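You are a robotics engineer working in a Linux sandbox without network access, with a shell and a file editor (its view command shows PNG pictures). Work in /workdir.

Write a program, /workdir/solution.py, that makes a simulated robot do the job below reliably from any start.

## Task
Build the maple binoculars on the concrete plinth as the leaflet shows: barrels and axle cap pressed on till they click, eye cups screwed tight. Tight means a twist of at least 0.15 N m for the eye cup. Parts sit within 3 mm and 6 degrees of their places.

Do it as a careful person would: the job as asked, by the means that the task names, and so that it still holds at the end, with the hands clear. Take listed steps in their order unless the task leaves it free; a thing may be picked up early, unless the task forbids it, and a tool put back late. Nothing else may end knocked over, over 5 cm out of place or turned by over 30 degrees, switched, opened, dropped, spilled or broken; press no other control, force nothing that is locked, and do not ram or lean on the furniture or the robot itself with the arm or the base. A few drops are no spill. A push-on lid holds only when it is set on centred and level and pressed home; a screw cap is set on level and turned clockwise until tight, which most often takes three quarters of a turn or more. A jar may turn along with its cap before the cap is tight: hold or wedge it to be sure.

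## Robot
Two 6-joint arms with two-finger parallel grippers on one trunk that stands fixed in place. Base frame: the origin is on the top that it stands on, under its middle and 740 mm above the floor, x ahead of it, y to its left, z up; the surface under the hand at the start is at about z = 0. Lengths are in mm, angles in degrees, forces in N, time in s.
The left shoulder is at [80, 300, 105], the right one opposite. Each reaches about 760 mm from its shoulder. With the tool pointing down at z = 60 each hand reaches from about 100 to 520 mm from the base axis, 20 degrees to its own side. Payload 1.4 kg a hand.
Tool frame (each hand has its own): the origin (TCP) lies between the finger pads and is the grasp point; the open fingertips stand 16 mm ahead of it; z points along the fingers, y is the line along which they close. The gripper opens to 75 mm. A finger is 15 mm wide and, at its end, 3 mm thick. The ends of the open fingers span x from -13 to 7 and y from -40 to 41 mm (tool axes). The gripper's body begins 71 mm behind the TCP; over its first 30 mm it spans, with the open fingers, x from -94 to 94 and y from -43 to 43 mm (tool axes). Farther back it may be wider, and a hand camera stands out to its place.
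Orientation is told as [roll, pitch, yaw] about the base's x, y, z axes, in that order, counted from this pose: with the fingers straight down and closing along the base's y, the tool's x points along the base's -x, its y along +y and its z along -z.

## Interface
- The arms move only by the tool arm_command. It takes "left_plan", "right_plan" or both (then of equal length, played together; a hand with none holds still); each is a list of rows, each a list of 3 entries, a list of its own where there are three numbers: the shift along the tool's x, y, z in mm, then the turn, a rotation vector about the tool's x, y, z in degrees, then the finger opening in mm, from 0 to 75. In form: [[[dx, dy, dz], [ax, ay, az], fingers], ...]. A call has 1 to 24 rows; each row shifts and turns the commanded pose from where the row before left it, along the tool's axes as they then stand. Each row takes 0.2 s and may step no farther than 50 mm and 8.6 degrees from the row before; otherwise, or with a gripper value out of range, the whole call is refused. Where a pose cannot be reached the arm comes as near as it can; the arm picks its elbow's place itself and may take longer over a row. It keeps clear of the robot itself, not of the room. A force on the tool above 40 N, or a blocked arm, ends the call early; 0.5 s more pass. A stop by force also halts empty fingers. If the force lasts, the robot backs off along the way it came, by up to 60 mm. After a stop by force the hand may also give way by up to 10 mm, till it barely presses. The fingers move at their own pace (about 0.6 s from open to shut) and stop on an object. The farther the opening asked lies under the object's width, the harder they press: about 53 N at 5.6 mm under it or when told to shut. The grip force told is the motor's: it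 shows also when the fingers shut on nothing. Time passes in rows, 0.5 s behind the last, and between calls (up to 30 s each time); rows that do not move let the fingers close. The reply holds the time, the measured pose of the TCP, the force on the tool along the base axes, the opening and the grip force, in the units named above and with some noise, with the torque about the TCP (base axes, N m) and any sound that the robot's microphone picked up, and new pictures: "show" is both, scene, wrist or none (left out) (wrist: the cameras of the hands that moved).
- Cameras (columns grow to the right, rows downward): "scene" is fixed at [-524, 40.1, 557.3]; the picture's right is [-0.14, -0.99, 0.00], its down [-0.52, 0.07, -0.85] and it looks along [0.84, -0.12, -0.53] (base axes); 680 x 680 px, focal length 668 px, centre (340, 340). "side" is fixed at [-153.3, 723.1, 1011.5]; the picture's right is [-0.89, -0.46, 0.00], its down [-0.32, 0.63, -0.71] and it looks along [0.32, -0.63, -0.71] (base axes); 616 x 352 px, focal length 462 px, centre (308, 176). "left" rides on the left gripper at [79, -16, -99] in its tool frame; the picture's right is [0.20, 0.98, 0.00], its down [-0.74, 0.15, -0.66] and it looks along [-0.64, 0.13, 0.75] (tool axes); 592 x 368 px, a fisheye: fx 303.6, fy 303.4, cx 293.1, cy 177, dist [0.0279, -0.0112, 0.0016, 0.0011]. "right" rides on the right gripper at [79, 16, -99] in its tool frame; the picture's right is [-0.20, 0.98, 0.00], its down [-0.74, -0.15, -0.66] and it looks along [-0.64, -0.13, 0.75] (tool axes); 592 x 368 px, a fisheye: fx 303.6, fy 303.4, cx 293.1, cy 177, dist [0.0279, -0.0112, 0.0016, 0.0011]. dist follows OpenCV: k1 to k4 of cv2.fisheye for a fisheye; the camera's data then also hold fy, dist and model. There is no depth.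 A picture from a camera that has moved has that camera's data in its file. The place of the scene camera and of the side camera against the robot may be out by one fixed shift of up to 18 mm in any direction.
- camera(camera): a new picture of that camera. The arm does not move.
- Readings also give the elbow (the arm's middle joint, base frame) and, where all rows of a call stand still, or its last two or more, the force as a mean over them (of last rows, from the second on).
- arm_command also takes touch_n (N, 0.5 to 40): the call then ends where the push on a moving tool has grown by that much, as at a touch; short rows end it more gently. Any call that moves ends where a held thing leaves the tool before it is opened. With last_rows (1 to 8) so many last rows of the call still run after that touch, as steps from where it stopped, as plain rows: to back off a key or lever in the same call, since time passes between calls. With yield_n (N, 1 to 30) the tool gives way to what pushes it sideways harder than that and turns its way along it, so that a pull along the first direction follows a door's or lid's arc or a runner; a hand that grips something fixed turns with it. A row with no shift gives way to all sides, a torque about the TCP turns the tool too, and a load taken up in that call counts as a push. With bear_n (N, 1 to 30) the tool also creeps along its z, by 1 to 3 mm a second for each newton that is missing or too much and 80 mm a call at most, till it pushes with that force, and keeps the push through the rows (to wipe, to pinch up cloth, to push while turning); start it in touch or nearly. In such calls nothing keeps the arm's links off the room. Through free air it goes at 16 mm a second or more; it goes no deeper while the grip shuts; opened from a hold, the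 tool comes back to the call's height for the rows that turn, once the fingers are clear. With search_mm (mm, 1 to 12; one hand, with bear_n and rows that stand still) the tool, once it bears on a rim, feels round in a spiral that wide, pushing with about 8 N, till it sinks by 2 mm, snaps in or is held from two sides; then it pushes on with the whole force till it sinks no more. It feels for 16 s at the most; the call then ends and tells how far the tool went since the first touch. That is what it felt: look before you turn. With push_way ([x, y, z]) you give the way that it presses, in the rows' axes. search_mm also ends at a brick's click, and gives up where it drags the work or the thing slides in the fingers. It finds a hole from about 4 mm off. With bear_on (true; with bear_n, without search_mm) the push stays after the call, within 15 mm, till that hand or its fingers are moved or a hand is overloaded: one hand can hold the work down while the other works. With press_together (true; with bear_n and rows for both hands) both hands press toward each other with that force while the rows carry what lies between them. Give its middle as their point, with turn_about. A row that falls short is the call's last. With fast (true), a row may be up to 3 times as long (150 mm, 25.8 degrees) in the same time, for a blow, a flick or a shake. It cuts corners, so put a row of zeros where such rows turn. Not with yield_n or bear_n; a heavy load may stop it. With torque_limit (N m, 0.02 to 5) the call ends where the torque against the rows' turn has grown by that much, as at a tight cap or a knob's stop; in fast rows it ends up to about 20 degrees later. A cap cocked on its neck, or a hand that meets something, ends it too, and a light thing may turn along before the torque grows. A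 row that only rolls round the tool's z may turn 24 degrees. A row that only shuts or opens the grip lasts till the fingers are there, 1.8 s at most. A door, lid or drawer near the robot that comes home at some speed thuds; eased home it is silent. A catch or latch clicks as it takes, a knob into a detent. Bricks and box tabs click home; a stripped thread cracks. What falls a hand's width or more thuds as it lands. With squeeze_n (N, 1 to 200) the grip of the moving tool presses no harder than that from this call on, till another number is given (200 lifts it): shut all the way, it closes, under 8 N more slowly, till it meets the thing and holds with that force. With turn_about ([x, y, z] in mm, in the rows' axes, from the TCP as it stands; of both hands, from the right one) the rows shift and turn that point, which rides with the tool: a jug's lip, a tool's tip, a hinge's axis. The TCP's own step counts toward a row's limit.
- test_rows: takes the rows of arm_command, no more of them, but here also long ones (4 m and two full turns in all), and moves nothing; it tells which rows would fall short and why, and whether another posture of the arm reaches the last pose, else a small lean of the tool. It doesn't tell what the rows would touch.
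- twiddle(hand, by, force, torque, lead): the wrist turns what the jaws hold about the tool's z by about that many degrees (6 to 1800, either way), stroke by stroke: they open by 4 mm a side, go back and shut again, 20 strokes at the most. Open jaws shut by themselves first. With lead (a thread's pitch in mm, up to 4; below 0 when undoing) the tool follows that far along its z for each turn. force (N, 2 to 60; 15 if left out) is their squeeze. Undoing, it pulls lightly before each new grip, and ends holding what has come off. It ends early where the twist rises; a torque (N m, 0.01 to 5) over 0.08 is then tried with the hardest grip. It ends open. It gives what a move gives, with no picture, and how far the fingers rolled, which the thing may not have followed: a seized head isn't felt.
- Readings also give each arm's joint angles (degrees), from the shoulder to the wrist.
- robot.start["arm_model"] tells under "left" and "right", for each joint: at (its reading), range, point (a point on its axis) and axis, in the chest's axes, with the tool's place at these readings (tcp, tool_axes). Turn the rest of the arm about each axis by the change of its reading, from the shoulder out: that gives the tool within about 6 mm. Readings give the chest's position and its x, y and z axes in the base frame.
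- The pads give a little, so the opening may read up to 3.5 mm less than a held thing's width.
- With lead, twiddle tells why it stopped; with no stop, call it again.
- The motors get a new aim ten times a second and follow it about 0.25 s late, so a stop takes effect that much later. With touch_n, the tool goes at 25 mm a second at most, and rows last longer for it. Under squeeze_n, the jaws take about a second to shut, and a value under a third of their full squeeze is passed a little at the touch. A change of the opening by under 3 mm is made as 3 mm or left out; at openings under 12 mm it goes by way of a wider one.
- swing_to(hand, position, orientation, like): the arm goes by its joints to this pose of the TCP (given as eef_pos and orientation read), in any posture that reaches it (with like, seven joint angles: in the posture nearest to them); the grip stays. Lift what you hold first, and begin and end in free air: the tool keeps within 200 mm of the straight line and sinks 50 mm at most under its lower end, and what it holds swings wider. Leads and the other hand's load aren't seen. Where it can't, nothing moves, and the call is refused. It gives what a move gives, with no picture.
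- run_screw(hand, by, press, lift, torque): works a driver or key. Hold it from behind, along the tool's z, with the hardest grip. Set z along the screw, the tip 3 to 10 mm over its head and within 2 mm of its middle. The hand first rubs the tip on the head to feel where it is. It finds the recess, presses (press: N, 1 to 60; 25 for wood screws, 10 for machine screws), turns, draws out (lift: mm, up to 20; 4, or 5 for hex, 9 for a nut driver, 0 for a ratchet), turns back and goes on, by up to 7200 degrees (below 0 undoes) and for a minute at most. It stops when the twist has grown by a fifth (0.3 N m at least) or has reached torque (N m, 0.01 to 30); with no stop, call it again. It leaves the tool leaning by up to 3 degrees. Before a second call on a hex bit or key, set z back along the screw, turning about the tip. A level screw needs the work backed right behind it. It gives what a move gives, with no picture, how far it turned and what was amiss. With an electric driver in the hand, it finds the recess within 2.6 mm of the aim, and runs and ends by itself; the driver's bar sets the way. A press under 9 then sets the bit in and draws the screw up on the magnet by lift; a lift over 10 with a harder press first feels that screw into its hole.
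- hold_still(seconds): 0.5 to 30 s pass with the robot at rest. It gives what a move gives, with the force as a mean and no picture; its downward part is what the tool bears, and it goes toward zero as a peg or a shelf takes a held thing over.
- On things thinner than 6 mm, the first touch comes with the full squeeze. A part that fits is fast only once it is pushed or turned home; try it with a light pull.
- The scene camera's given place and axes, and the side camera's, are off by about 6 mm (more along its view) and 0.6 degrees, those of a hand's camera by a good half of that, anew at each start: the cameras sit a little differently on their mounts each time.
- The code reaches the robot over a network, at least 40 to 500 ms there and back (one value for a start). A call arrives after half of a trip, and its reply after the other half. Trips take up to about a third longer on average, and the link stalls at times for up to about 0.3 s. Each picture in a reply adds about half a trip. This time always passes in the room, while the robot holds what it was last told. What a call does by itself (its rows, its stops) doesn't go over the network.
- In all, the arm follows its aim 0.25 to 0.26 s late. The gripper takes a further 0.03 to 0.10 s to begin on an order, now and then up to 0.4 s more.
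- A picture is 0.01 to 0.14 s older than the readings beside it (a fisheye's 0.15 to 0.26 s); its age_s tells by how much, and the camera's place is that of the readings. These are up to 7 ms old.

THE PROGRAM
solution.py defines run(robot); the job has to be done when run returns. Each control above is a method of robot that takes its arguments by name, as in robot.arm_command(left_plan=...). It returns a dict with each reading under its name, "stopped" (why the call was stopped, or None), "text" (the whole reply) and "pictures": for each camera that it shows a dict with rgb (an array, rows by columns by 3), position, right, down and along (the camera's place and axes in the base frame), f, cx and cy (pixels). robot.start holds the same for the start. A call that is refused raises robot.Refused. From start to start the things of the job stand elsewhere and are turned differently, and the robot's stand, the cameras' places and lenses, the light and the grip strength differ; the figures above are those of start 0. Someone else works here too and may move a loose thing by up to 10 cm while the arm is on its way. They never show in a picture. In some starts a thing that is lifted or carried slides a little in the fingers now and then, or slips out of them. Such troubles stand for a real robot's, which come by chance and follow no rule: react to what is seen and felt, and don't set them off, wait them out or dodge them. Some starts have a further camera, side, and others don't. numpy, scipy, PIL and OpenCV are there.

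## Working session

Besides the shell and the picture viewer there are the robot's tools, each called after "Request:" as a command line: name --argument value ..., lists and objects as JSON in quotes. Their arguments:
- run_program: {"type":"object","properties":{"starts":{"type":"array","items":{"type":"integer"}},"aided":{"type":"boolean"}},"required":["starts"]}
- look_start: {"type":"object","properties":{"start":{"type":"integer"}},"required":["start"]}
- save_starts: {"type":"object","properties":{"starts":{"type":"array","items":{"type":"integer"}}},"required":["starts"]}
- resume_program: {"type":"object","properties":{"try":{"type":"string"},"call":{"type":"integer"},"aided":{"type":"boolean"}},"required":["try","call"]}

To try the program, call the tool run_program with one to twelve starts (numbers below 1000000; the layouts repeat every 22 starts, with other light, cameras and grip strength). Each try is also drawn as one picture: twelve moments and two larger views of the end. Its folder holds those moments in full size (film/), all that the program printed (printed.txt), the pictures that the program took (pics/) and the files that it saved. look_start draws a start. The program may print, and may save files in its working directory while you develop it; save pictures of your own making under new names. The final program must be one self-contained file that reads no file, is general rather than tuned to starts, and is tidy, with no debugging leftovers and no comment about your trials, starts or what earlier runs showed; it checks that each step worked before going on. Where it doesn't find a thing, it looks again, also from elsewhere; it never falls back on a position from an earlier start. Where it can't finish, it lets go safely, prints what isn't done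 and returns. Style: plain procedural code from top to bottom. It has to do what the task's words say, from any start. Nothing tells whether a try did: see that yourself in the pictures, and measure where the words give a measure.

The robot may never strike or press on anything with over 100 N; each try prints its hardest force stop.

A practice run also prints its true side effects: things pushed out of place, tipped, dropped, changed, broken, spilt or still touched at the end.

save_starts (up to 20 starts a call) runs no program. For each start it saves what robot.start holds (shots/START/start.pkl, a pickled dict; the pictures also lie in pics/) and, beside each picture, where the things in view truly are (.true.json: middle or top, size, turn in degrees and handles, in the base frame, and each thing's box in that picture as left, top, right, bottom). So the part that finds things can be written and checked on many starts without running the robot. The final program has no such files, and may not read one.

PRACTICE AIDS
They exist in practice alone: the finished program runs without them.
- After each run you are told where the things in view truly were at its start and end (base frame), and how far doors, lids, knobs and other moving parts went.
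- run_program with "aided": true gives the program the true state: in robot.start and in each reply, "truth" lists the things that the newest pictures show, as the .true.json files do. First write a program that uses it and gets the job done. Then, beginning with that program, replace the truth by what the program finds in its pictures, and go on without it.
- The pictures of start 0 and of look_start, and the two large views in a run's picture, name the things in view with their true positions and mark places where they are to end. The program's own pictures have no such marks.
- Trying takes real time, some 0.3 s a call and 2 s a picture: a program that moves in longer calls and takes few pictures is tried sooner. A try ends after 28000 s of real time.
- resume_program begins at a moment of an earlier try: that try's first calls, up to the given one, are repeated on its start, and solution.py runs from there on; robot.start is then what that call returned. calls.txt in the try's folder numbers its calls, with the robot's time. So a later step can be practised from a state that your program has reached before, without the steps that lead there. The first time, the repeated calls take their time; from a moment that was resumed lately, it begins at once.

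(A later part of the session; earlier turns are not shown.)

```bash
cd /workdir; cat src/3_see.py src/4_find.py
```

```text
# ---------------------------------------------------------------- pictures

# Log red/green and log blue/green, counted from those of the table top.
COLOURS = {"table": (0, 0), "grey": (0.16, 0.12), "concrete": (0.2, -0.04), "maple": (0.31, -0.13),
           "walnut": (0.52, -0.21), "red": (1.1, 0.02), "blue": (-0.45, 0.6), "brass": (0.42, -0.8),
           "floor": (-0.05, 0.22)}
COLOUR_INDEX = {name: i for i, name in enumerate(list(COLOURS) + ["black"])}


def picture_pose(picture):
    left, _, right = np.linalg.svd(np.array([picture["right"], picture["down"], picture["along"]]).T)
    pose = shift(*picture["position"])
    pose[:3, :3] = left @ right
    return pose


def table_tone(tones, camera):
    """The table top as this camera shows it: the greenest large area, unless a greener one has been seen before."""
    greenness = np.array([-1, -0.75, 0])
    lit, smooth = tones[..., 2] > 3.8, cv2.medianBlur(tones, 5) @ greenness
    table = lit & (smooth >= np.percentile(smooth[lit], 92))
    for _ in range(3):
        own = np.median(tones[table], 0)
        off = norm(tones[..., :2] - own[:2], axis=-1)
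        table = lit & (off < off[lit].min() + 0.08)
    before = job.table_colour.setdefault(camera, own)
    if table.mean() > 0.1 and (own - before) @ greenness > -0.06:
        job.table_colour[camera] = own
    return job.table_colour[camera]


def colour_map(rgb, camera):
    """Names each pixel's colour. The table top is the reference, which takes out the camera's cast."""
    light = np.log(cv2.GaussianBlur(rgb.astype(np.float32), (0, 0), 1.0) + 6)
    tones = np.dstack([light[..., 0] - light[..., 1], light[..., 2] - light[..., 1], light[..., 1]])
    red, blue, green = np.moveaxis(tones - table_tone(tones, camera), -1, 0)
    names = np.argmin([(red - a) ** 2 + (blue - b) ** 2 for a, b in COLOURS.values()], 0).astype(np.uint8)
    names[(names <= COLOUR_INDEX["concrete"]) & (names > 0) & (green < -0.35)] = COLOUR_INDEX["black"]
    names[(names == 0) & (green < -1.1)] = COLOUR_INDEX["black"]
    return names


def new_view(picture, camera):
    rgb = np.asarray(picture["rgb"])
    view = Record(focal=np.array([picture["f"], picture.get("fy", picture["f"])]),
                  centre=np.array([picture["cx"], picture["cy"]]), dist=picture.get("dist"),
                  limit=np.array(rgb.shape[1::-1]) - 1, pose=picture_pose(picture), arm=job.arms.get(camera),
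                  tone=cv2.GaussianBlur(rgb.astype(np.float32) + 6, (0, 0), 0.5),
                  colours=colour_map(rgb, camera), light=job.table_colour[camera][2],
                  hand=np.zeros(rgb.shape[:2], np.uint8), seen={})
    if view.arm:
        view.read = solve(view.arm.base, view.pose @ inv(view.arm.mount)) - GIVE * view.arm.strain
        view.width = view.arm.width
        for side, piece in HAND_PIECES:
            corners = apply(inv(mount(view.arm)) @ shift(y=side * view.width / 2), piece.corners)
            between = np.linspace(corners[:, None], corners[None], 7).reshape(-1, 3)
            paint(view.hand, project(view, between[between[:, 2] > 1]))
        view.hand = cv2.dilate(view.hand, np.ones((7, 7)))
    return view


def fisheye_gain(view, angle):
    return 1 + np.polyval(list(view.dist)[::-1] + [0], angle ** 2)


def project(view, points):
    """The pixels of points that are given in the camera's axes."""
    if view.dist is None:
        scale = 1 / np.maximum(points[..., 2], 1)
    else:
        off = np.hypot(points[..., 0], points[..., 1]) + 1e-9
        angle = np.arctan2(off, points[..., 2])
        scale = angle * fisheye_gain(view, np.minimum(angle, 1.5)) / off
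    return points[..., :2] * scale[..., None] * view.focal + view.centre


def on_level(view, pixels, z):
    """Where the pixels' rays meet the height z; far away for rays that do not go down."""
    flat = (np.asarray(pixels, float) - view.centre) / view.focal
    off = norm(flat, axis=-1, keepdims=True)
    angle = np.arctan(off)
    if view.dist is not None:
        for _ in range(5):
            angle = off / fisheye_gain(view, angle)
    ray = np.concatenate([unit(flat) * np.sin(angle), np.cos(angle)], -1) @ view.pose[:3, :3].T
    return view.pose[:3, 3] + ray * np.abs(view.pose[2, 3] - z) / np.maximum(-ray[..., 2:], 0.01)


def within(view, pixels, border=0):
    return ((pixels >= border) & (pixels <= view.limit - border)).all(-1)


def sample(image, pixels):
    x, y = (np.clip(pixels[..., i] + 0.5, 0, image.shape[1 - i] - 1).astype(int) for i in (0, 1))
    return image[y, x]


def paint(mask, pixels):
    cv2.fillConvexPoly(mask, cv2.convexHull(np.round(pixels * 8).astype(np.int32)), 1, shift=3)


def silhouette(view, hulls, pose):
    """The mask of a shape at this pose in the camera's axes."""
    mask = np.zeros_like(view.hand)
    for hull in hulls:
        paint(mask, project(view, apply(pose, hull)))
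    return mask


# ---------------------------------------------------------------- what a picture should show

def place_camera(view):
    """Updates the view's pose, and how that pose depends on the arm's errors."""
    arm = view.arm
    poses = chain(true_base(arm), view.read + joint_error(arm, view.read))
    view.pose = poses[6] @ mount(arm)
    joints = jacobian(poses, view.pose[:3, 3])
    view.by_error = np.hstack([lever(view.pose[:3, 3] - true_base(arm)[:3, 3]), joints, joints * loads(view.read),
                               joints, block_diag(poses[6, :3, :3], poses[6, :3, :3])])


def world_pose(part):
    """A held part's pose is kept in the axes of that hand's camera."""
    return tool_pose(part.holder) @ mount(part.holder) @ part.pose if part.holder else part.pose


def seen_pose(view, part):
    return part.pose if part.holder and part.holder is view.arm else inv(view.pose) @ world_pose(part)


def seen_by_state(view, part):
    """How the part's pose in the camera's axes depends on the filter's state."""
    matrix = np.zeros((6, len(job.doubt)))
    if part.holder:
        matrix[:, part.slot] = np.eye(6)
    else:
        axes = block_diag(view.pose[:3, :3].T, view.pose[:3, :3].T)
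        matrix[:, part.slot] = axes
        matrix[:, view.arm.slot] = -axes @ lever(part.pose[:3, 3] - view.pose[:3, 3]) @ view.by_error
    return matrix


def edges(form, eye):
    """A shape's rims and the lines where its sides turn away from the eye: points, sharp corners, and tangents.

    The tangents' length is the points' weight. It is less where two faces meet in view, as there the light decides,
    and well rounded corners count only where they are part of the outline.
    """
    corners, along, faces, chamfers = form.rims
    to_side, to_flat = ((eye - corners) * faces[:, 0]).sum(1)[:, None], ((eye - corners) * faces[:, 1]).sum(1)[:, None]
    outer = to_side * to_flat < 0
    rim = corners - chamfers * np.where(outer & (np.abs(to_side) > np.abs(to_flat)), faces[:, 0], faces[:, 1])
    plain = (outer | (chamfers < 0.65))[:, 0]
    points, tangents = [], [(along * np.where(outer, 1, 0.4))[plain]]
    for layer in form.layers:
        foot, rise, grow = outline(layer, layer.r0), layer.z1 - layer.z0, layer.r1 - layer.r0
        facing = ((eye[:2] - foot) * AROUND).sum(1) > grow / rise * (eye[2] - layer.z0)
        count = int(rise / 2)
        for i in np.flatnonzero(facing != np.roll(facing, 1)):
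            along = np.r_[AROUND[i] * grow, rise] / count
            points.append(np.r_[foot[i], layer.z0] + (np.arange(count)[:, None] + 0.5) * along)
            tangents.append(np.tile(along, (count, 1)))
    return np.vstack([rim[plain]] + points), np.vstack([corners[plain]] + points), np.vstack(tangents)


def behind_layers(layers, points, eye, margin):
    """Which points the layers, grown by the margin, hide from the eye."""
    way = eye - points
    way[np.abs(way) < 1e-6] = 1e-6
    start = 0.5 / norm(way, axis=1)
    flat = (way[:, :2] ** 2).sum(1)
    hidden = np.zeros(len(points), bool)
    for layer in layers:
        ends = (np.array([[layer.z0 + 0.1], [layer.z1 - 0.1]]) - points[:, 2]) / way[:, 2]
        enter, leave = np.maximum(ends.min(0), start), np.minimum(ends.max(0), 1)
        closest = [((x - points[:, 0]) * way[:, 0] - points[:, 1] * way[:, 1]) / flat for x in {layer.x0, layer.x1}]
        across = [(layer.x0 - points[:, 0]) / way[:, 0], -points[:, 1] / way[:, 1]]
        steps = np.minimum(np.maximum([enter, leave] + across + closest, enter), leave)
        on = points + steps[..., None] * way
        blocked = (enter < leave) & (side_distance(layer, on).min(0) < margin)
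        for x, radius in layer.holes:
            blocked &= np.hypot(on[:2, :, 0] - x, on[:2, :, 1]).max(0) > radius - margin
        hidden |= blocked
    return hidden


def behind_hand(arm, width, points):
    """Which points, given in the camera's axes, the hand hides."""
    hidden = np.zeros(len(points), bool)
    for side, piece in HAND_PIECES:
        camera = shift(y=-side * width / 2) @ mount(arm)
        room = 1.0 - piece.faces[:, 3] - piece.faces[:, :3] @ camera[:3, 3]
        rate = points @ camera[:3, :3].T @ piece.faces[:, :3].T + 1e-9
        enter = np.where(rate < 0, room / rate, 0).max(1)
        hidden |= enter < np.where(rate > 0, room / rate, 1).min(1).clip(max=1)
    return hidden


def in_sight(view, part, pose, points):
    """Which points of a part, at this pose in the camera's axes, the picture shows."""
    seen = apply(pose, points)
    keep = within(view, project(view, seen), 4)
    keep[keep] = ~behind_layers(part.form.layers, points[keep], inv(pose)[:3, 3], -0.15)
    keep[keep] = ~behind_hand(view.arm, view.width, seen[keep])
    middle = apply(pose, part.form.middle)
    for other in job.parts + job.leaflet[:1]:
        if other is part or not keep.any():
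            continue
        other_pose = seen_pose(view, other)
        centre = apply(other_pose, other.form.middle)
        along = np.clip(centre @ middle / (middle @ middle), 0, 1)
        if norm(centre - along * middle) < other.form.size + part.form.size:
            back = inv(other_pose)
            keep[keep] = ~behind_layers(other.form.layers, apply(back, seen[keep]), back[:3, 3], 0.5)
    return keep


def visible_edges(view, part, pose):
    points, corners, tangents = edges(part.form, inv(pose)[:3, 3])
    keep = in_sight(view, part, pose, corners)
    return points[keep], tangents[keep]


# ---------------------------------------------------------------- matching edges

def crossing(view, pose, points, tangents):
    """For edge points: pixel, direction across the edge, length in pixels, and pixels across per step of the pose."""
    seen, along = apply(pose, points), tangents @ pose[:3, :3].T
    normal = unit(np.cross(seen, along))
    pixels, across, ahead = project(view, np.stack([seen, seen + 0.1 * normal, seen + 0.1 * along]))
    rate = 10 * norm(across - pixels, axis=1)[:, None]
    by_step = rate * np.c_[normal, np.cross(seen - pose[:3, 3], normal) * DEG]
    return pixels, unit(across - pixels), 10 * norm(ahead - pixels, axis=1), by_step


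def contrast(tone, pixels, across):
    """How strongly brightness and colour change across the edge at these pixels (points x samples x 2)."""
    along = across[:, None, ::-1] * [1, -1]
    change = 0
    for aside, sign in itertools.product((-0.7, 0.7), (-0.5, 0.5)):
        at = (pixels + aside * along + sign * across[:, None]).astype(np.float32)
        light = cv2.remap(tone, at, None, cv2.INTER_LINEAR, borderMode=cv2.BORDER_REPLICATE)
        change = change + sign * light
    grey = change.mean(-1, keepdims=True)
    return np.sqrt((grey[..., 0] ** 2 + 2 * ((change - grey) ** 2).sum(-1)) / (4 * light.mean((1, 2))[:, None]))


def nearest_edge(view, pixels, across, reach):
    """How far across each point the likeliest edge lies, and how strong it is."""
    offsets = np.arange(-reach - 0.5, reach + 0.51, 0.5)
    strength = contrast(view.tone, pixels[:, None] + across[:, None] * offsets[:, None], across)
    left, here, right = strength[:, :-2], strength[:, 1:-1], strength[:, 2:]
    peaks = here * (here >= left) * (here > right)
    best = (np.arange(len(pixels)), (peaks * np.exp(-(offsets[1:-1] / reach) ** 2)).argmax(1))
    fine = 0.25 * (left - right)[best] / np.minimum((left - 2 * here + right)[best], -1e-6)
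    return offsets[1:-1][best[1]] + np.clip(fine, -0.25, 0.25), peaks[best]


def best_shift(view, pixels, across, doubt, reach):
    """The shift in the picture that lays the edge points best on edges."""
    some = slice(None, None, len(pixels) // 100 + 1)
    shifts = grid(*[np.linspace(-reach, reach, int(min(2 * reach + 1, 51)))] * 2)
    unlikely = ((shifts @ inv(doubt + np.eye(2))) * shifts).sum(1)
    shifts, unlikely = shifts[unlikely < 14], unlikely[unlikely < 14]
    strength = contrast(view.tone, pixels[some, None] + shifts, across[some])
    return shifts[(np.minimum(strength, 0.45).mean(0) * (1 - 0.015 * unlikely)).argmax()]


def match(view, part, pose, doubt, farthest=45):
    """Fits the part's edges to the picture, from a pose in the camera's axes that has this covariance.

    Gives the step from that pose and how many pixels it moves the edges, the picture's evidence as information
    and pull, and the share and length of the edges found.
    """
    points, tangents = visible_edges(view, part, pose)
    if len(points) < 12:
        return None
    pixels, across, length, by_step = crossing(view, pose, points, tangents)
    if length.sum() < 30:
        return None
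    step, reaches = np.zeros(6), (2.5, 1.5, 1.5)
    loose = np.sqrt(((by_step @ doubt) * by_step).sum(1).max())
    if loose > 1.0:
        middle = apply(pose, points.mean(0))
        moves = (project(view, middle + np.eye(3)) - project(view, middle)).T @ lever(middle - pose[:3, 3])[:3]
        spread_px = moves @ doubt @ moves.T
        found = best_shift(view, pixels, across, spread_px, min(3 * loose, farthest))
        gain = doubt @ moves.T @ inv(spread_px + 0.3 * np.eye(2))
        warp = np.sqrt(((by_step @ (doubt - gain @ moves @ doubt)) * by_step).sum(1).mean())
        step, reaches = gain @ found, [reach for reach in (10, 8, 6, 5) if reach < 2.5 * warp] + [4, 3, 2.5, 2, 1.5, 1.5]
    for reach in reaches:
        pixels, across, length, by_step = crossing(view, nudge(pose, step), points, tangents)
        offset, strength = nearest_edge(view, pixels, across, reach)
        weight = np.minimum(length / 3, 1) * np.clip((strength - 0.12) / 0.5, 0, 1) / 0.4 ** 2
        wanted, miss = offset + by_step @ step, offset
        for scale in (reach / 2, reach / 3, reach / 4):
            weighed = by_step.T * weight / (1 + (miss / scale) ** 2)
            information, pull = weighed @ by_step, weighed @ wanted
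            step = np.linalg.solve(np.eye(6) + doubt @ information, doubt @ pull)
            miss = wanted - by_step @ step
    good = (np.abs(miss) < np.maximum(0.7, 0.4 * norm(by_step[:, :3], axis=1))) & (strength > 0.2)
    return Record(step=step, pose=nudge(pose, step), information=information, pull=pull,
                  share=length[good].sum() / length.sum(), length=length[good].sum(),
                  moved=np.sqrt(np.average((by_step @ step) ** 2, weights=length)))


def colour_share(view, part, pose, colour):
    """The share of the part's open surface that shows this colour."""
    mask = cv2.erode(silhouette(view, part.form.body, pose), np.ones((3, 3))) > view.hand
    return np.mean(view.colours[mask] == COLOUR_INDEX[colour]) if mask.sum() > 15 else np.nan


# ---------------------------------------------------------------- the filter

def correct(by_state, information, pull):
    """One Kalman update of the arms' errors and the parts' poses."""
    shared = job.doubt @ by_state.T
    gain = shared @ inv(np.eye(len(pull)) + information @ by_state @ shared)
    change = gain @ pull
    job.doubt -= gain @ information @ shared.T
    job.doubt = (job.doubt + job.doubt.T) / 2
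    for arm in job.arms.values():
        arm.error = arm.error + change[arm.slot]
    for part in job.parts:
        part.pose = nudge(part.pose, change[part.slot])


def set_doubt(slot, spreads):
    job.doubt[slot, :] = job.doubt[:, slot] = 0
    job.doubt[slot, slot] = np.diag(np.square(spreads))


def looseness(part, spreads):
    """The covariance of a part's pose for these spreads along and about the table's axes."""
    axes = world_pose(part)[:3, :3] @ part.pose[:3, :3].T
    spin = part.pose[:3, 2] * (part.form.period == 0)
    factor = block_diag(axes.T, (np.eye(3) - np.outer(spin, spin)) @ axes.T) * spreads
    return factor @ factor.T


def add_doubt(part, spreads):
    job.doubt[part.slot, part.slot] += looseness(part, spreads)


def reset_doubt(part, spreads):
    set_doubt(part.slot, np.zeros(6))
    add_doubt(part, spreads)


def evidence(view, part, fit):
    """A fit's information and pull, allowing for the bias that blur gives to the edges of small things."""
    ray = apply(fit.pose, part.form.middle)
    pixel = norm(ray) / view.focal[0]
    bias = block_diag(np.eye(3) * (0.05 + 0.2 * pixel) ** 2 + np.outer(ray, ray) * (0.15 * pixel / part.form.size) ** 2,
                      np.eye(3) * (0.3 * pixel / part.form.size / DEG) ** 2)
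    damping = inv(np.eye(6) + fit.information @ bias)
    return damping @ fit.information, damping @ fit.pull


def use_fit(view, part, fit):
    correct(seen_by_state(view, part), *evidence(view, part, fit))
    place_camera(view)
    view.seen[part.number] = fit


def try_part(view, part, farthest=45):
    by_state = seen_by_state(view, part)
    return match(view, part, seen_pose(view, part), by_state @ job.doubt @ by_state.T, farthest)


def in_picture(view, part):
    middle = apply(seen_pose(view, part), part.form.middle)
    return norm(middle) < 40 * part.form.size and within(view, project(view, middle), -300 * part.form.size / norm(middle))


SLIP = [0.7, 0.7, 3, 3, 3, 1]  # how a part may slide in the fingers


def follow_held(view, part):
    """Keeps the pose that a held part had when it was gripped, unless the picture plainly shows that it has slid."""
    own = job.doubt[part.slot, part.slot]
    loose = own + looseness(part, SLIP)
    fit = match(view, part, part.pose, loose)
    if not fit:
        return
    kept, hand = part.pose, inv(mount(part.holder)) @ PINCH
    for angle in (-12, 12, -25, 25) if fit.share < 0.6 else ():
        pose = hand @ turn(1, angle) @ inv(hand) @ kept
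        other = match(view, part, pose, loose)
        if other and other.share > max(fit.share + 0.15, 0.65):
            part.pose, fit = pose, other
    if fit.share > 0.45:
        information, pull = evidence(view, part, fit)
        gains = [pull @ doubt @ np.linalg.solve(np.eye(6) + information @ doubt, pull) for doubt in (own, loose)]
        view.seen[part.number] = fit
        if part.pose is not kept or gains[1] - gains[0] > 12 and fit.moved > 1:
            add_doubt(part, SLIP)
            use_fit(view, part, fit)


def try_nearby(view, part, fit):
    """A part that fits badly may have been shifted or turned a little, a built one within its play. Gives the better fit."""
    by_state, kept = seen_by_state(view, part), part.pose
    spreads, share, length = ([1.5, 1.5, 0, 0.3, 0.3, 3], 0.85, 120) if part.built else ([4, 4, 0, 0, 0, 8], 0.65, 0)
    doubt = by_state @ job.doubt @ by_state.T + by_state[:, part.slot] @ looseness(part, spreads) @ by_state[:, part.slot].T
    for angle in (0, -18, 18) if part.form.period and not part.built else (0,):
        pose = nudge(kept, np.r_[0, 0, 0, 0, 0, angle])
        other = match(view, part, inv(view.pose) @ pose, doubt)
        if other and other.share > max(fit.share + 0.15, share) and other.length > length:
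            part.pose, fit = pose, other
    if part.pose is not kept:
        add_doubt(part, spreads)
    return fit


def absorb(view):
    """Matches the known parts in a hand's picture, the plainest first. Gives the loose ones that fit badly, and how."""
    arm = view.arm
    arm.error[JITTER] = 0
    set_doubt(slice(arm.slot.start + JITTER.start, arm.slot.start + JITTER.stop), ERROR_SPREAD[JITTER])
    place_camera(view)
    view.seen, doubted = {}, []
    if held_by(arm):
        follow_held(view, held_by(arm))
    for part in sorted(job.parts, key=lambda part: norm(seen_pose(view, part)[:3, 3]) / part.form.size):
        fit = not part.holder and in_picture(view, part) and try_part(view, part)
        if not fit:
            continue
        if fit.share < 0.72 and job.surveyed:
            fit = try_nearby(view, part, fit)
        if fit.share > 0.5 and not colour_share(view, part, fit.pose, "table") > 0.6:
            use_fit(view, part, fit)
        if not part.built and (fit.share < 0.75 or part.number not in view.seen):
            doubted.append((part, fit.share))
    return doubted


# ---------------------------------------------------------------- finding parts

def named(name):
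    return [part for part in job.parts if part.name == name]


def lacking():
    return [name for name in SHAPES if len(named(name)) < (2 if name in PAIRED else 1)]


def add_part(name, pose):
    number = min(set(range(MOST_PARTS)) - {part.number for part in job.parts})
    part = Record(name=name, form=SHAPES[name], pose=pose, number=number, holder=None, built=False,
                  slot=slice(2 * ERRORS + 6 * number, 2 * ERRORS + 6 * number + 6))
    job.parts.append(part)
    level = 0.15 if slant(pose) < 1 else 1.0
    reset_doubt(part, [40, 40, level, level, level, 10])
    return part


def known(part):
    return any(other is part for other in job.parts)


def forget(part):
    if known(part):
        job.parts[:] = [other for other in job.parts if other is not part]
        set_doubt(part.slot, np.zeros(6))


def lose(part, place):
    """Forgets a part that has got away near a place, and may have fallen over."""
    job.dropped.add(part.name)
    job.last_place = place
    forget(part)


def rests(name):
    """The poses in which a part is looked for, each with the period of its turn about the vertical."""
    form = SHAPES[name]
    fallen = form.fallen if name == "barrel" or name in job.dropped else []
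    return [(np.eye(4), form.period)] + [(rest, 360) for rest in fallen]


def guesses(view, blob, name, blind):
    """For each way that a kind of part may rest, the poses that cover a patch of colour best, with their overlaps."""
    form = SHAPES[name]
    rows, columns = np.nonzero(blob)
    centre, to_camera, best = np.array([columns.mean(), rows.mean()]), inv(view.pose), []
    for rest, period in rests(name):
        middle = apply(rest, np.vstack(form.body)).mean(0)
        aim, found = on_level(view, centre, middle[2]), []
        if norm(aim - view.pose[:3, 3]) > 30 * form.size:
            continue
        for yaw in range(0, max(period, 1), 12):
            pose = shift(*aim[:2]) @ turn(2, yaw) @ shift(*-middle[:2]) @ rest
            mask = silhouette(view, form.body, to_camera @ pose)
            moments = cv2.moments(mask & ~blind, True)
            if not 0.5 < moments["m00"] / len(rows) < 2:
                continue
            pose[:3, 3] += aim - on_level(view, np.array([moments["m10"], moments["m01"]]) / moments["m00"], middle[2])
            mask = silhouette(view, form.body, to_camera @ pose)
            whole, mask = cv2.countNonZero(mask), mask & ~blind
            if cv2.countNonZero(mask) > 0.6 * whole:
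                found.append((cv2.countNonZero(mask & blob) / cv2.countNonZero(mask | blob), name, pose))
        best += sorted(found, key=lambda guess: -guess[0])[:3]
    return best


def band_round(mask):
    return cv2.dilate(mask, np.ones((13, 13))) > cv2.dilate(mask, np.ones((7, 7)))


def table_round(view, mask, blind):
    """The share of bare table in a band round a mask."""
    around = band_round(mask) & (blind == 0)
    return np.mean(view.colours[around] == COLOUR_INDEX["table"]) if around.any() else 0


WARM = ("maple", "walnut", "red")


def warm_colour(view, blob):
    """Tells the warm colours apart by a whole patch, since glare makes single pixels look alike."""
    table = view.tone[band_round(blob) & (view.colours == COLOUR_INDEX["table"])]
    light = np.log(view.tone[blob > 0] / np.median(table, 0))
    red, green = np.percentile([light[:, 0] - light[:, 1], light[:, 1]], 75, axis=1)
    return "red" if red > 0.78 else "walnut" if red - 0.3 * green > 0.43 else "maple"


def identify(view, patch, blind, wanted):
    """The wanted part that a patch of colour plainly shows, with its pose and fit; or None."""
    kinds = [name for name, form in SHAPES.items() if form.colour == patch.colour]
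    if patch.area < 60 or not set(kinds) & set(wanted):
        return None
    found = [guess for name in kinds for guess in guesses(view, patch.blob, name, blind) if guess[0] > 0.6]
    if not any(name in wanted for _, name, _ in found):
        return None
    scored = []
    for overlap, name, pose in found:
        part = add_part(name, pose)
        fit = try_part(view, part, farthest=3)
        forget(part)
        if fit and fit.share > 0.55:
            scored.append(Record(score=overlap + fit.share, name=name, pose=pose, fit=fit))
    best = max(scored, key=lambda entry: entry.score - 0.1 * lies(entry.pose), default=None)
    if not best or best.score < max([1.35] + [entry.score + 0.12 for entry in scored if entry.name != best.name]):
        return None
    if lies(best.pose):  # its pin may seem to be hidden behind it, but the pose that shows the pin has more edges
        best = max((entry for entry in scored if lies(entry.pose) and entry.score > best.score - 0.12), key=lambda entry: entry.fit.length)
    on_table = table_round(view, silhouette(view, SHAPES[best.name].body, best.fit.pose), blind) > 0.55
    last = job.surveyed and set(kinds) & set(lacking()) == {best.name}
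    plain = patch.whole > 0.93 or len(kinds) == 1 or best.fit.share > 0.8 and (best.fit.length > 150 or last and patch.whole > 0.7)
    return best if on_table and plain and best.name in wanted else None


def patches(view, wanted):
    """The patches of colour that stand alone on the table and may be wanted parts, and where nothing can be told."""
    blind = view.hand.copy()
    for thing in job.parts + job.leaflet + job.planned:
        if in_picture(view, thing):
            blind |= cv2.dilate(silhouette(view, thing.form.hulls, seen_pose(view, thing)), np.ones((5, 5)))
    beside_blind, found = cv2.dilate(blind, np.ones((3, 3))), []
    for colours in sorted({WARM if SHAPES[name].colour in WARM else (SHAPES[name].colour,) for name in wanted}):
        mask = np.isin(view.colours, [COLOUR_INDEX[colour] for colour in colours]).astype(np.uint8) & ~blind
        mask = cv2.morphologyEx(mask, cv2.MORPH_OPEN, np.ones((3, 3)))
        for contour in cv2.findContours(mask, cv2.RETR_EXTERNAL, cv2.CHAIN_APPROX_NONE)[0]:
            rim, blob = contour[:, 0], cv2.drawContours(np.zeros_like(blind), [contour], 0, 1, -1)
            if within(view, rim, 1).mean() > 0.6 and table_round(view, blob, blind) > 0.4:
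                found.append(Record(area=cv2.countNonZero(blob), blob=blob, pixel=rim.mean(0),
                                    colour=warm_colour(view, blob) if colours is WARM else colours[0],
                                    whole=np.mean(within(view, rim, 1) & (sample(beside_blind, rim) == 0))))
    return sorted(found, key=lambda patch: -patch.area), blind


def reconsider(view, part, share):
    """Forgets a part that fits badly if it is plainly gone, or if its patch plainly shows something else."""
    pose, doubt = seen_pose(view, part), job.doubt.copy()
    near = norm(pose[:3, 3]) < 20 * part.form.size
    gone = job.surveyed and near and part.number not in view.seen and colour_share(view, part, pose, "table") > 0.6
    forget(part)
    if gone:
        return
    mask = silhouette(view, part.form.body, pose)
    found, blind = patches(view, [part.name])
    patch = next((patch for patch in found if (mask & patch.blob).sum() > 0.2 * patch.area), None)
    guess = patch and identify(view, patch, blind, SHAPES)
    if not guess or guess.fit.share < share + 0.15:
        job.parts.append(part)
        job.doubt = doubt
    elif guess.name in lacking():
        use_fit(view, add_part(guess.name, guess.pose), guess.fit)


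def read_view(view):
    """Learns all that a hand's picture shows of the known parts, and adds the lacking ones that it shows."""
    for part, share in absorb(view):
        reconsider(view, part, share)
    if lacking():
        found, blind = patches(view, lacking())
        for patch in found:
            guess = identify(view, patch, blind, lacking())
            if guess:
                use_fit(view, add_part(guess.name, guess.pose), guess.fit)
```

```bash
cd /workdir; cat src/7_hand.py src/9_run.py
```

```text
# ---------------------------------------------------------------- ways to hold a part

ALL_ROUND = np.arange(0, 360, 15)
TILTS = (-42, -36, -30, -24, -12, 0, 10, 17, 25, 35, 40, 44, 49, 55, 60)


def site(width, tips, x=0, yaws=ALL_ROUND, cost=0):
    """A place to grip an upright part: its width there, the fingertips' height, and the ways the hand may face."""
    return Record(width=width, tips=tips, x=x, yaws=yaws, cost=cost)


SITES = {
    "lens hood": [site(56, 13)],
    "lens": [site(41, 6.5)],
    "barrel": [site(15.8, 55)],
    "bridge": [site(42, 2.5, yaws=(0, 180)), site(6.6, 35, cost=4)],
    "prism housing": [site(48, 10, yaws=(0, 180)), site(6.6, 38, x=20, cost=4)],
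    "yoke": [site(30.2, 2.5, x=x, yaws=(0, 180), cost=abs(x) / 8) for x in (0, -14, 14, -29, 29)],
    "focus ring": [site(26.4, 2.5)],
    "dioptre ring": [site(26.4, 2.5)],
    "axle cap": [site(16.2, 3)],
    "long eyepiece": [site(24.2, 8)],
    "short eyepiece": [site(24.2, 3)],
    "eye cup": [site(31, 8)],
}
LYING_SITES = {"barrel": (0, 0, 16), "bridge": (0, 0, 42), "prism housing": (20, 0, 50)}  # the others: by their middle


def lies(pose):
    return slant(pose) > 45


def spins(form, spacing=360):
    """The turns about its own axis that leave a part looking alike."""
    return turn(2, np.arange(0, 360, form.period or spacing))


def at_rest(form, pose):
    """How a part that is let go in this pose comes to rest on the table."""
    ups = np.vstack([(rest @ spins(form, 5))[:, 2, :3] for rest in [np.eye(4)] + form.fallen]) @ pose[:3, :3].T
    up = ups[ups[:, 2].argmax()]
    return touch_down(form, nudge(pose, np.r_[0, 0, 0, unit(np.cross(up, UP)) * np.arccos(min(up[2], 1)) / DEG]))


def room_to(arm, form, tools, opening):
    """The least room between the hand and a shape, for tool poses in the shape's axes."""
    return (distance_to(form.layers, apply(tools, opened_balls(arm, opening)[:, :3])) - arm.balls[:, 3]).min(1)


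def site_tools(place, yaws, tilts):
    """Tool poses, in the part's axes, with the lowest corner of the fingertips at the site's height."""
    tools = shift(place.x) @ pointing(yaws, tilts) @ inv(PINCH)
    tools[..., 2, 3] += place.tips + 6 * np.cos(tilts * DEG) + 6.3 * np.abs(np.sin(tilts * DEG))
    return tools


def grips(arm, part, pose):
    """The ways to grip a part that rests at this pose, in groups of one width: tool poses in the part's axes."""
    if lies(pose):
        rolls, yaws, tilts = grid((-30, -15, 0, 15, 30), (0, 180), np.arange(-40, 63, 6)).T
        point = np.array(LYING_SITES.get(part.name, part.form.middle))
        level = inv(pose @ shift(*point)) @ shift(*apply(pose, point)) @ turn(2, heading(pose[:, 2]))
        width = -2 * side_distance(next(layer for layer in part.form.layers if layer.z1 > point[2]), point)
        tools = shift(*point) @ turn(2, rolls) @ level @ pointing(yaws, tilts) @ inv(PINCH)
        cost = np.where(room_to(arm, part.form, tools, wide(width)) > 2, (rolls / 20) ** 2, np.inf)
        return [Record(arm=arm, tools=tools, width=width, tilts=tilts, cost=cost)]
    groups = []
    for place in SITES[part.name]:
        yaws, tilts = grid(place.yaws, TILTS).T
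        groups.append(Record(arm=arm, tools=site_tools(place, yaws, tilts), width=place.width, tilts=tilts,
                             cost=place.cost + ((tilts - 10) / 20) ** 2))
    return groups


def wide(width):
    return min(width + 18, 75)


def away(tools):
    """The direction in which the hand comes and goes."""
    return unit(UP - tools[..., :3, 2])


def hand_cost(arm, tools, opening, rise=0, ignore=()):
    """How awkward it is for the hand to stand at these poses, to leave them, and to come down on them by rise.

    At the top of the rise it may lean by a few degrees.
    """
    poses = np.stack([tools] * 4)
    poses[1:, :, 2, 3] += np.array([3, 3, 3 + rise])[:, None]
    poses[2, :, :3, 3] += 20 * away(tools)
    joints = solve(true_base(arm), poses)
    margins, room = slack(arm, joints), np.zeros(len(tools))
    margin = (margins + np.array([0, 0, 4, 4])[:, None]).min(0)
    for stage in joints[1:4 if rise else 3]:
        fine = np.flatnonzero((margin > 2) & (room >= 0))
        if len(fine):
            clear = clearance(arm, stage[fine], opening, ignore, laden=False)
            room[fine] = np.where(clear < 3, -1, np.maximum(room[fine], 20 / np.maximum(clear, 3)))
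    return np.where((margin > 2) & (room >= 0), room + 25 / np.maximum(margin, 2), np.inf)


def wariness(tools):
    """The extra cost of tool poses that are like those that have been tried before."""
    return sum(8 * np.exp(-norm((tools - tool)[:, :3] * [2, 2, 2, 0.03], axis=(1, 2))) for tool in job.tried)


def holds(part, pose, ignore=()):
    """The grips by which the arms can take a part from this pose, each with its cost."""
    found = []
    for group in [group for arm in job.arms.values() for group in grips(arm, part, pose)]:
        arm, tools = group.arm, pose @ group.tools
        cost = group.cost + hand_cost(arm, tools, wide(group.width), ignore=[part, *ignore]) + wariness(tools)
        order = [i for i in np.argsort(cost) if np.isfinite(cost[i])]
        if not part.form.period and not lies(pose):
            order = list({group.tilts[i]: i for i in order[::-1]}.values())
        if order:
            found.append(Record(arm=arm, tools=group.tools[order], tilts=group.tilts[order], cost=cost[order], width=group.width))
    return found


def cheapest(options):
    return min((option for option in options if option), key=lambda option: option.cost, default=None)


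def best_grip(part, ways, goals, rise=0, ignore=()):
    """Of these ways to take a part, the easiest that also takes it to one of the goals; or None."""
    options = []
    for way in ways:
        tools = (goals[:, None] @ way.tools).reshape(-1, 4, 4)
        cost = hand_cost(way.arm, tools, way.width + 10, rise, [part, *ignore]).reshape(len(goals), -1) + way.cost
        cost += np.array([(slant(goal) / 15) ** 2 * (not lies(goal)) for goal in goals])[:, None]
        goal, tool = np.unravel_index(cost.argmin(), cost.shape)
        if np.isfinite(cost.min()):
            options.append(Record(part=part, arm=way.arm, tool=way.tools[tool], width=way.width, goal=goals[goal],
                                  cost=cost.min() + (way.arm is not job.working)))
    return cheapest(options)


# ---------------------------------------------------------------- taking and leaving

def in_hand(part):
    """A held part's pose in the tool's axes."""
    return mount(part.holder) @ part.pose


def lead_point(arm):
    """The point of the hand that matters: the held part's origin, or the pinch of the fingers."""
    return in_hand(held_by(arm)) if held_by(arm) else PINCH


def straight(arm, goal, pace=4):
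    """The postures that take the hand's lead point straight to a pose."""
    return glide(arm, posture(arm), lead_point(arm), goal, pace)


def way_off(arm, joints, ignore=()):
    """Postures that lead from these joints into free air, or as far as there is room."""
    tool = tool_pose(arm, joints)
    direction = UP if held_by(arm) else away(tool)
    path = glide(arm, joints, lead_point(arm), shift(*120 * direction) @ tool @ lead_point(arm), 10.1)
    room = clearance(arm, np.vstack([joints, path]), arm.opening, ignore, laden=False)
    free = (clearance(arm, path, arm.opening) > ROOM + 6) & (lowest(arm, path) > TALLEST_PART + 10)
    cramped = room[2:] < min(room[:2].min() - 1, 8)
    return path[:np.argmax(np.r_[free[:-1] | cramped, True]) + 1]


def way_to(arm, goal, ignore=()):
    """Postures that take the hand's lead point from free air to just short of a pose."""
    joints = solve(true_base(arm), goal @ inv(lead_point(arm)))
    if slack(arm, joints) < -8:
        raise Trouble(f"the {arm.name} arm does not reach")
    return way_off(arm, glide(arm, joints, lead_point(arm), goal, 10)[-1], ignore)[::-1]


def leave(arm):
    """Takes the hand from where it has worked into free air."""
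    free_move(arm, way_off(arm, posture(arm)))


def sight(arm, part, within_mm=12, close=False):
    """Looks at a part, which has to be where it is thought to be. From close by, its edges have to show."""
    before = part.pose
    job.last_place = before[:3, 3]
    view = look(arm, searching=True)
    if not known(part) or part.number not in view.seen and (
            close or colour_share(view, part, seen_pose(view, part), "table") > 0.15):
        forget(part)
        raise Trouble(f"the {part.name} is not where it was")
    if norm(gap(before, part.pose)[:3]) > within_mm:
        raise Trouble(f"the {part.name} has moved")


def weighing(axes, tolerances):
    """Weights for a miss, from tolerances along and about these axes."""
    return block_diag(axes[:3, :3].T, axes[:3, :3].T) / np.array(tolerances, float)[:, None]


def surround(grip):
    """Brings the open fingers round a part."""
    arm, part = grip.arm, grip.part
    tool = part.pose @ grip.tool
    drive(arm, straight(arm, shift(z=1.5) @ tool @ PINCH))
    leeway = np.interp((tool @ PINCH)[2, 3], [11, 15], [1, 1.8])  # in height, which is less close to the table
    if settle(arm, PINCH, tool @ PINCH, weighing(turn(2, heading(tool[:, 1])), [1.5, 1.2, leeway, 1.5, 1.2, 2])) > 4:
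        raise Trouble(f"the hand does not get round the {part.name}")


def pick(grip):
    """Grips a part, measures how it sits in the hand, and lifts it."""
    arm, part = grip.arm, grip.part
    job.last_grip, part.taken_from = part.pose @ grip.tool, part.pose
    take_over(arm)
    arm.opening = wide(grip.width)
    travel(arm, way_to(arm, part.pose @ grip.tool @ PINCH, [part])[0])
    sight(arm, part)
    free_move(arm, way_to(arm, part.pose @ grip.tool @ PINCH, [part]))
    sight(arm, part, close=True)
    surround(grip)
    set_fingers(arm, 0)
    if not grip.width - 5 < arm.width < grip.width + 2:
        add_doubt(part, [5, 5, 0, 0, 0, 10])
        set_fingers(arm, wide(grip.width))
        raise Trouble(f"the grip on the {part.name} has failed")
    arm.opening = max(grip.width - 10, 0)
    tool = tool_pose(arm)
    part.pose = shift(*tool[:2, 1] * (tool[:3, 1] @ (tool - part.pose @ grip.tool)[:3, 3])) @ part.pose
    add_doubt(part, [1, 1, 0.1, 0.7, 0.7, 3])
    view = look(arm)
    by_state = seen_by_state(view, part)
    doubt = by_state @ job.doubt @ by_state.T
    part.pose, part.holder, part.width, part.planned = seen_pose(view, part), arm, arm.width, grip.goal @ grip.tool
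    set_doubt(part.slot, np.zeros(6))
    job.doubt[part.slot, part.slot] = doubt
    leave(arm)


def feel_hold(arm):
    """Makes sure that the part is still in the hand."""
    part = held_by(arm)
    if arm.width < part.width - 3:
        lose(part, world_pose(part)[:3, 3])
        raise Trouble(f"the {part.name} has slipped out")


def check_hold(arm):
    feel_hold(arm)
    look(arm)


def let_go(arm, pose, spreads):
    """Opens the hand. The part is expected to come to rest at this pose."""
    feel_hold(arm)
    part = held_by(arm)
    part.pose, part.holder = pose, None
    reset_doubt(part, spreads)
    set_fingers(arm, part.width + 12)


def put_down(arm):
    """Sets the held part on the table as planned. A part that leans a little rights itself."""
    part = held_by(arm)

    def lowered():
        return touch_down(part.form, part.planned @ in_hand(part))

    travel(arm, way_to(arm, lowered())[0])
    check_hold(arm)
    free_move(arm, way_to(arm, lowered()))
    check_hold(arm)
    for _ in range(3):
        height = apply(world_pose(part), part.form.skin)[:, 2].min()
        if height > 0.7:
            drive(arm, straight(arm, shift(z=-height - 2) @ world_pose(part)))
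    rest = at_rest(part.form, world_pose(part))
    scatter = 3 + abs(slant(world_pose(part)) - slant(rest)) / 3
    let_go(arm, rest, [scatter, scatter, 0.15, 0.15, 0.15, scatter])
    leave(arm)
    sight(arm, part, 30)


# ---------------------------------------------------------------- the job

MOST_PARTS = 20


def begin(robot):
    start = robot.start
    vars(job).clear()
    vars(job).update(robot=robot, arms={}, parts=[], leaflet=[], planned=[], dropped=set(), table_colour={}, working=None,
                     walls=np.array([[1.0, 0, -2000]]), surveyed=False, steps=[], tried=[],
                     last_grip=np.eye(4), last_place=None, missed=[],
                     heard="", mishaps=(Trouble, robot.Refused, ValueError, IndexError, TypeError),
                     doubt=np.zeros((2 * ERRORS + 6 * MOST_PARTS,) * 2), random=np.random.default_rng(0))
    job.fixtures = [fixture(POST, shift()), fixture(POLE, shift(z=55) @ turn(1, -19))]
    for i, (name, y) in enumerate((("right", -300), ("left", 300))):
        model = start["arm_model"][name]
        left, _, right = np.linalg.svd(np.array(model["tool_axes"]).T)
        tool = shift(*model["tcp"]) @ shift(z=105.1)
        tool[:3, :3] = left @ right
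        camera = inv(tool) @ picture_pose(start["pictures"][name])
        arm = Record(name=name, base=shift(60, y), mount=camera, balls=hand_balls(camera[:3, 3]),
                     slot=slice(ERRORS * i, ERRORS * (i + 1)), error=ERROR_MEAN.copy(), lead=LEAD_MEAN.copy(),
                     lead_doubt=np.diag(LEAD_SPREAD.ravel() ** 2), kick=np.array([KICK, KICK]),
                     aim=None, rows=0, read=np.zeros(6), told=np.zeros(6), opening=75.0)
        set_doubt(arm.slot, ERROR_SPREAD)
        job.arms[name] = arm
        job.fixtures.append(fixture(ARM_BASE, arm.base))
    take_readings(start)
    for arm in job.arms.values():
        arm.view = new_view(start["pictures"][arm.name], arm.name)


def loose(step):
    return [part for part in named(step.name) if not part.built]


def over_seat(step, point):
    return point is not None and norm(point[:2] - seat(step)[0][:2, 3]) < 20


def prepare(step):
    """Stands a step's part up or moves it, before the work is tall. Tells whether there is no more to do for now."""
    parts = [part for part in loose(step) if all(part is not other.meant for other in job.steps[:step.number])]
    grip = cheapest(grip_for(step, part, part.pose) for part in parts)
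    step.meant = grip and grip.part
    return bool(grip) or not parts or not move_nearer(step, parts[-1])


def carry_out(step):
    """Does the next thing towards a step. Tells whether the step is done."""
    if not step.part:
        parts = [part for part in loose(step) if over_seat(step, part.pose[:3, 3])] or loose(step)
        if not parts:
            job.missed = []
            raise Trouble(f"the {step.name} is not to be found")
        grip = cheapest(grip_for(step, part, part.pose) for part in parts)
        if not grip:
            if not any(move_nearer(step, part) for part in parts):
                raise Trouble(f"the {step.name} cannot be got at")
            return False
        move = grip.cost > 10 and best_move(step, grip.part)
        if move and move.onward_cost < grip.cost - 3:
            pick(move)
            put_down(move.arm)
            return False
        pick(grip)
        put_on(grip.arm, step)
    if step.name in THREAD:
        screw_tight(step)
    step.done = True
    return True


def free_hand():
    """Takes the working hand clear and puts down what it holds."""
    arm = job.working
    if arm:
        leave(arm)
        if held_by(arm):
            check_hold(arm)
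            set_aside(arm)


def find_lost():
    """Looks for a part that has got away. One that seems to have dropped on to its guides must not be on the table, too."""
    step = next(step for step in job.steps if not step.part)
    job.planned = []
    if step.name in lacking() and over_seat(step, job.last_place):
        part = add_part(step.name, resting(step))
        reset_doubt(part, SETTLING)
        if find_on_guides(job.working, step, part) > 0.45:
            job.planned = [fixture(part.form, part.pose)]
        forget(part)
    search([], job.last_place)
    seeming, job.planned = job.planned, []
    if seeming and step.name in lacking():
        part = add_part(step.name, seeming[0].pose)
        reset_doubt(part, SETTLING)
        if step.name not in PRESSED:
            count_as_built(step, part)
    job.missed = lacking()


def persist(action, step):
    """Repeats an action till it is done, and sets things straight after each trouble."""
    troubles, upset = 0, False
    for _ in range(30):
        try:
            if upset:
                free_hand()
            upset = False
            if lacking() and lacking() != job.missed:
                find_lost()
            if action(step):
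                return
        except job.mishaps as trouble:
            print(f"Trying again: {trouble}.")
            job.tried.append(job.last_grip)
            troubles, upset = troubles + 1, True
            if troubles == 12:
                break
    raise Trouble("too many tries have failed")


def finish():
    """Puts down what is held, takes the hands clear, and tells how far the job has got."""
    for _ in range(3):
        try:
            free_hand()
            for arm in job.arms.values():
                park(arm)
            break
        except job.mishaps as trouble:
            print(f"The hands are not clear yet: {trouble}.")
    undone = [step.name for step in job.steps if not step.done] if job.steps else ["all steps"]
    print("Not done: " + ", ".join(undone) + "." if undone else "The binoculars are built.")


def run(robot):
    begin(robot)
    try:
        survey()
        job.steps = leaflet_steps(named("plinth")[0])
        for step in job.steps:
            persist(prepare, step)
        for step in job.steps:
            persist(carry_out, step)
    except job.mishaps as trouble:
        print(f"Stopping: {trouble}.")
    finish()
```

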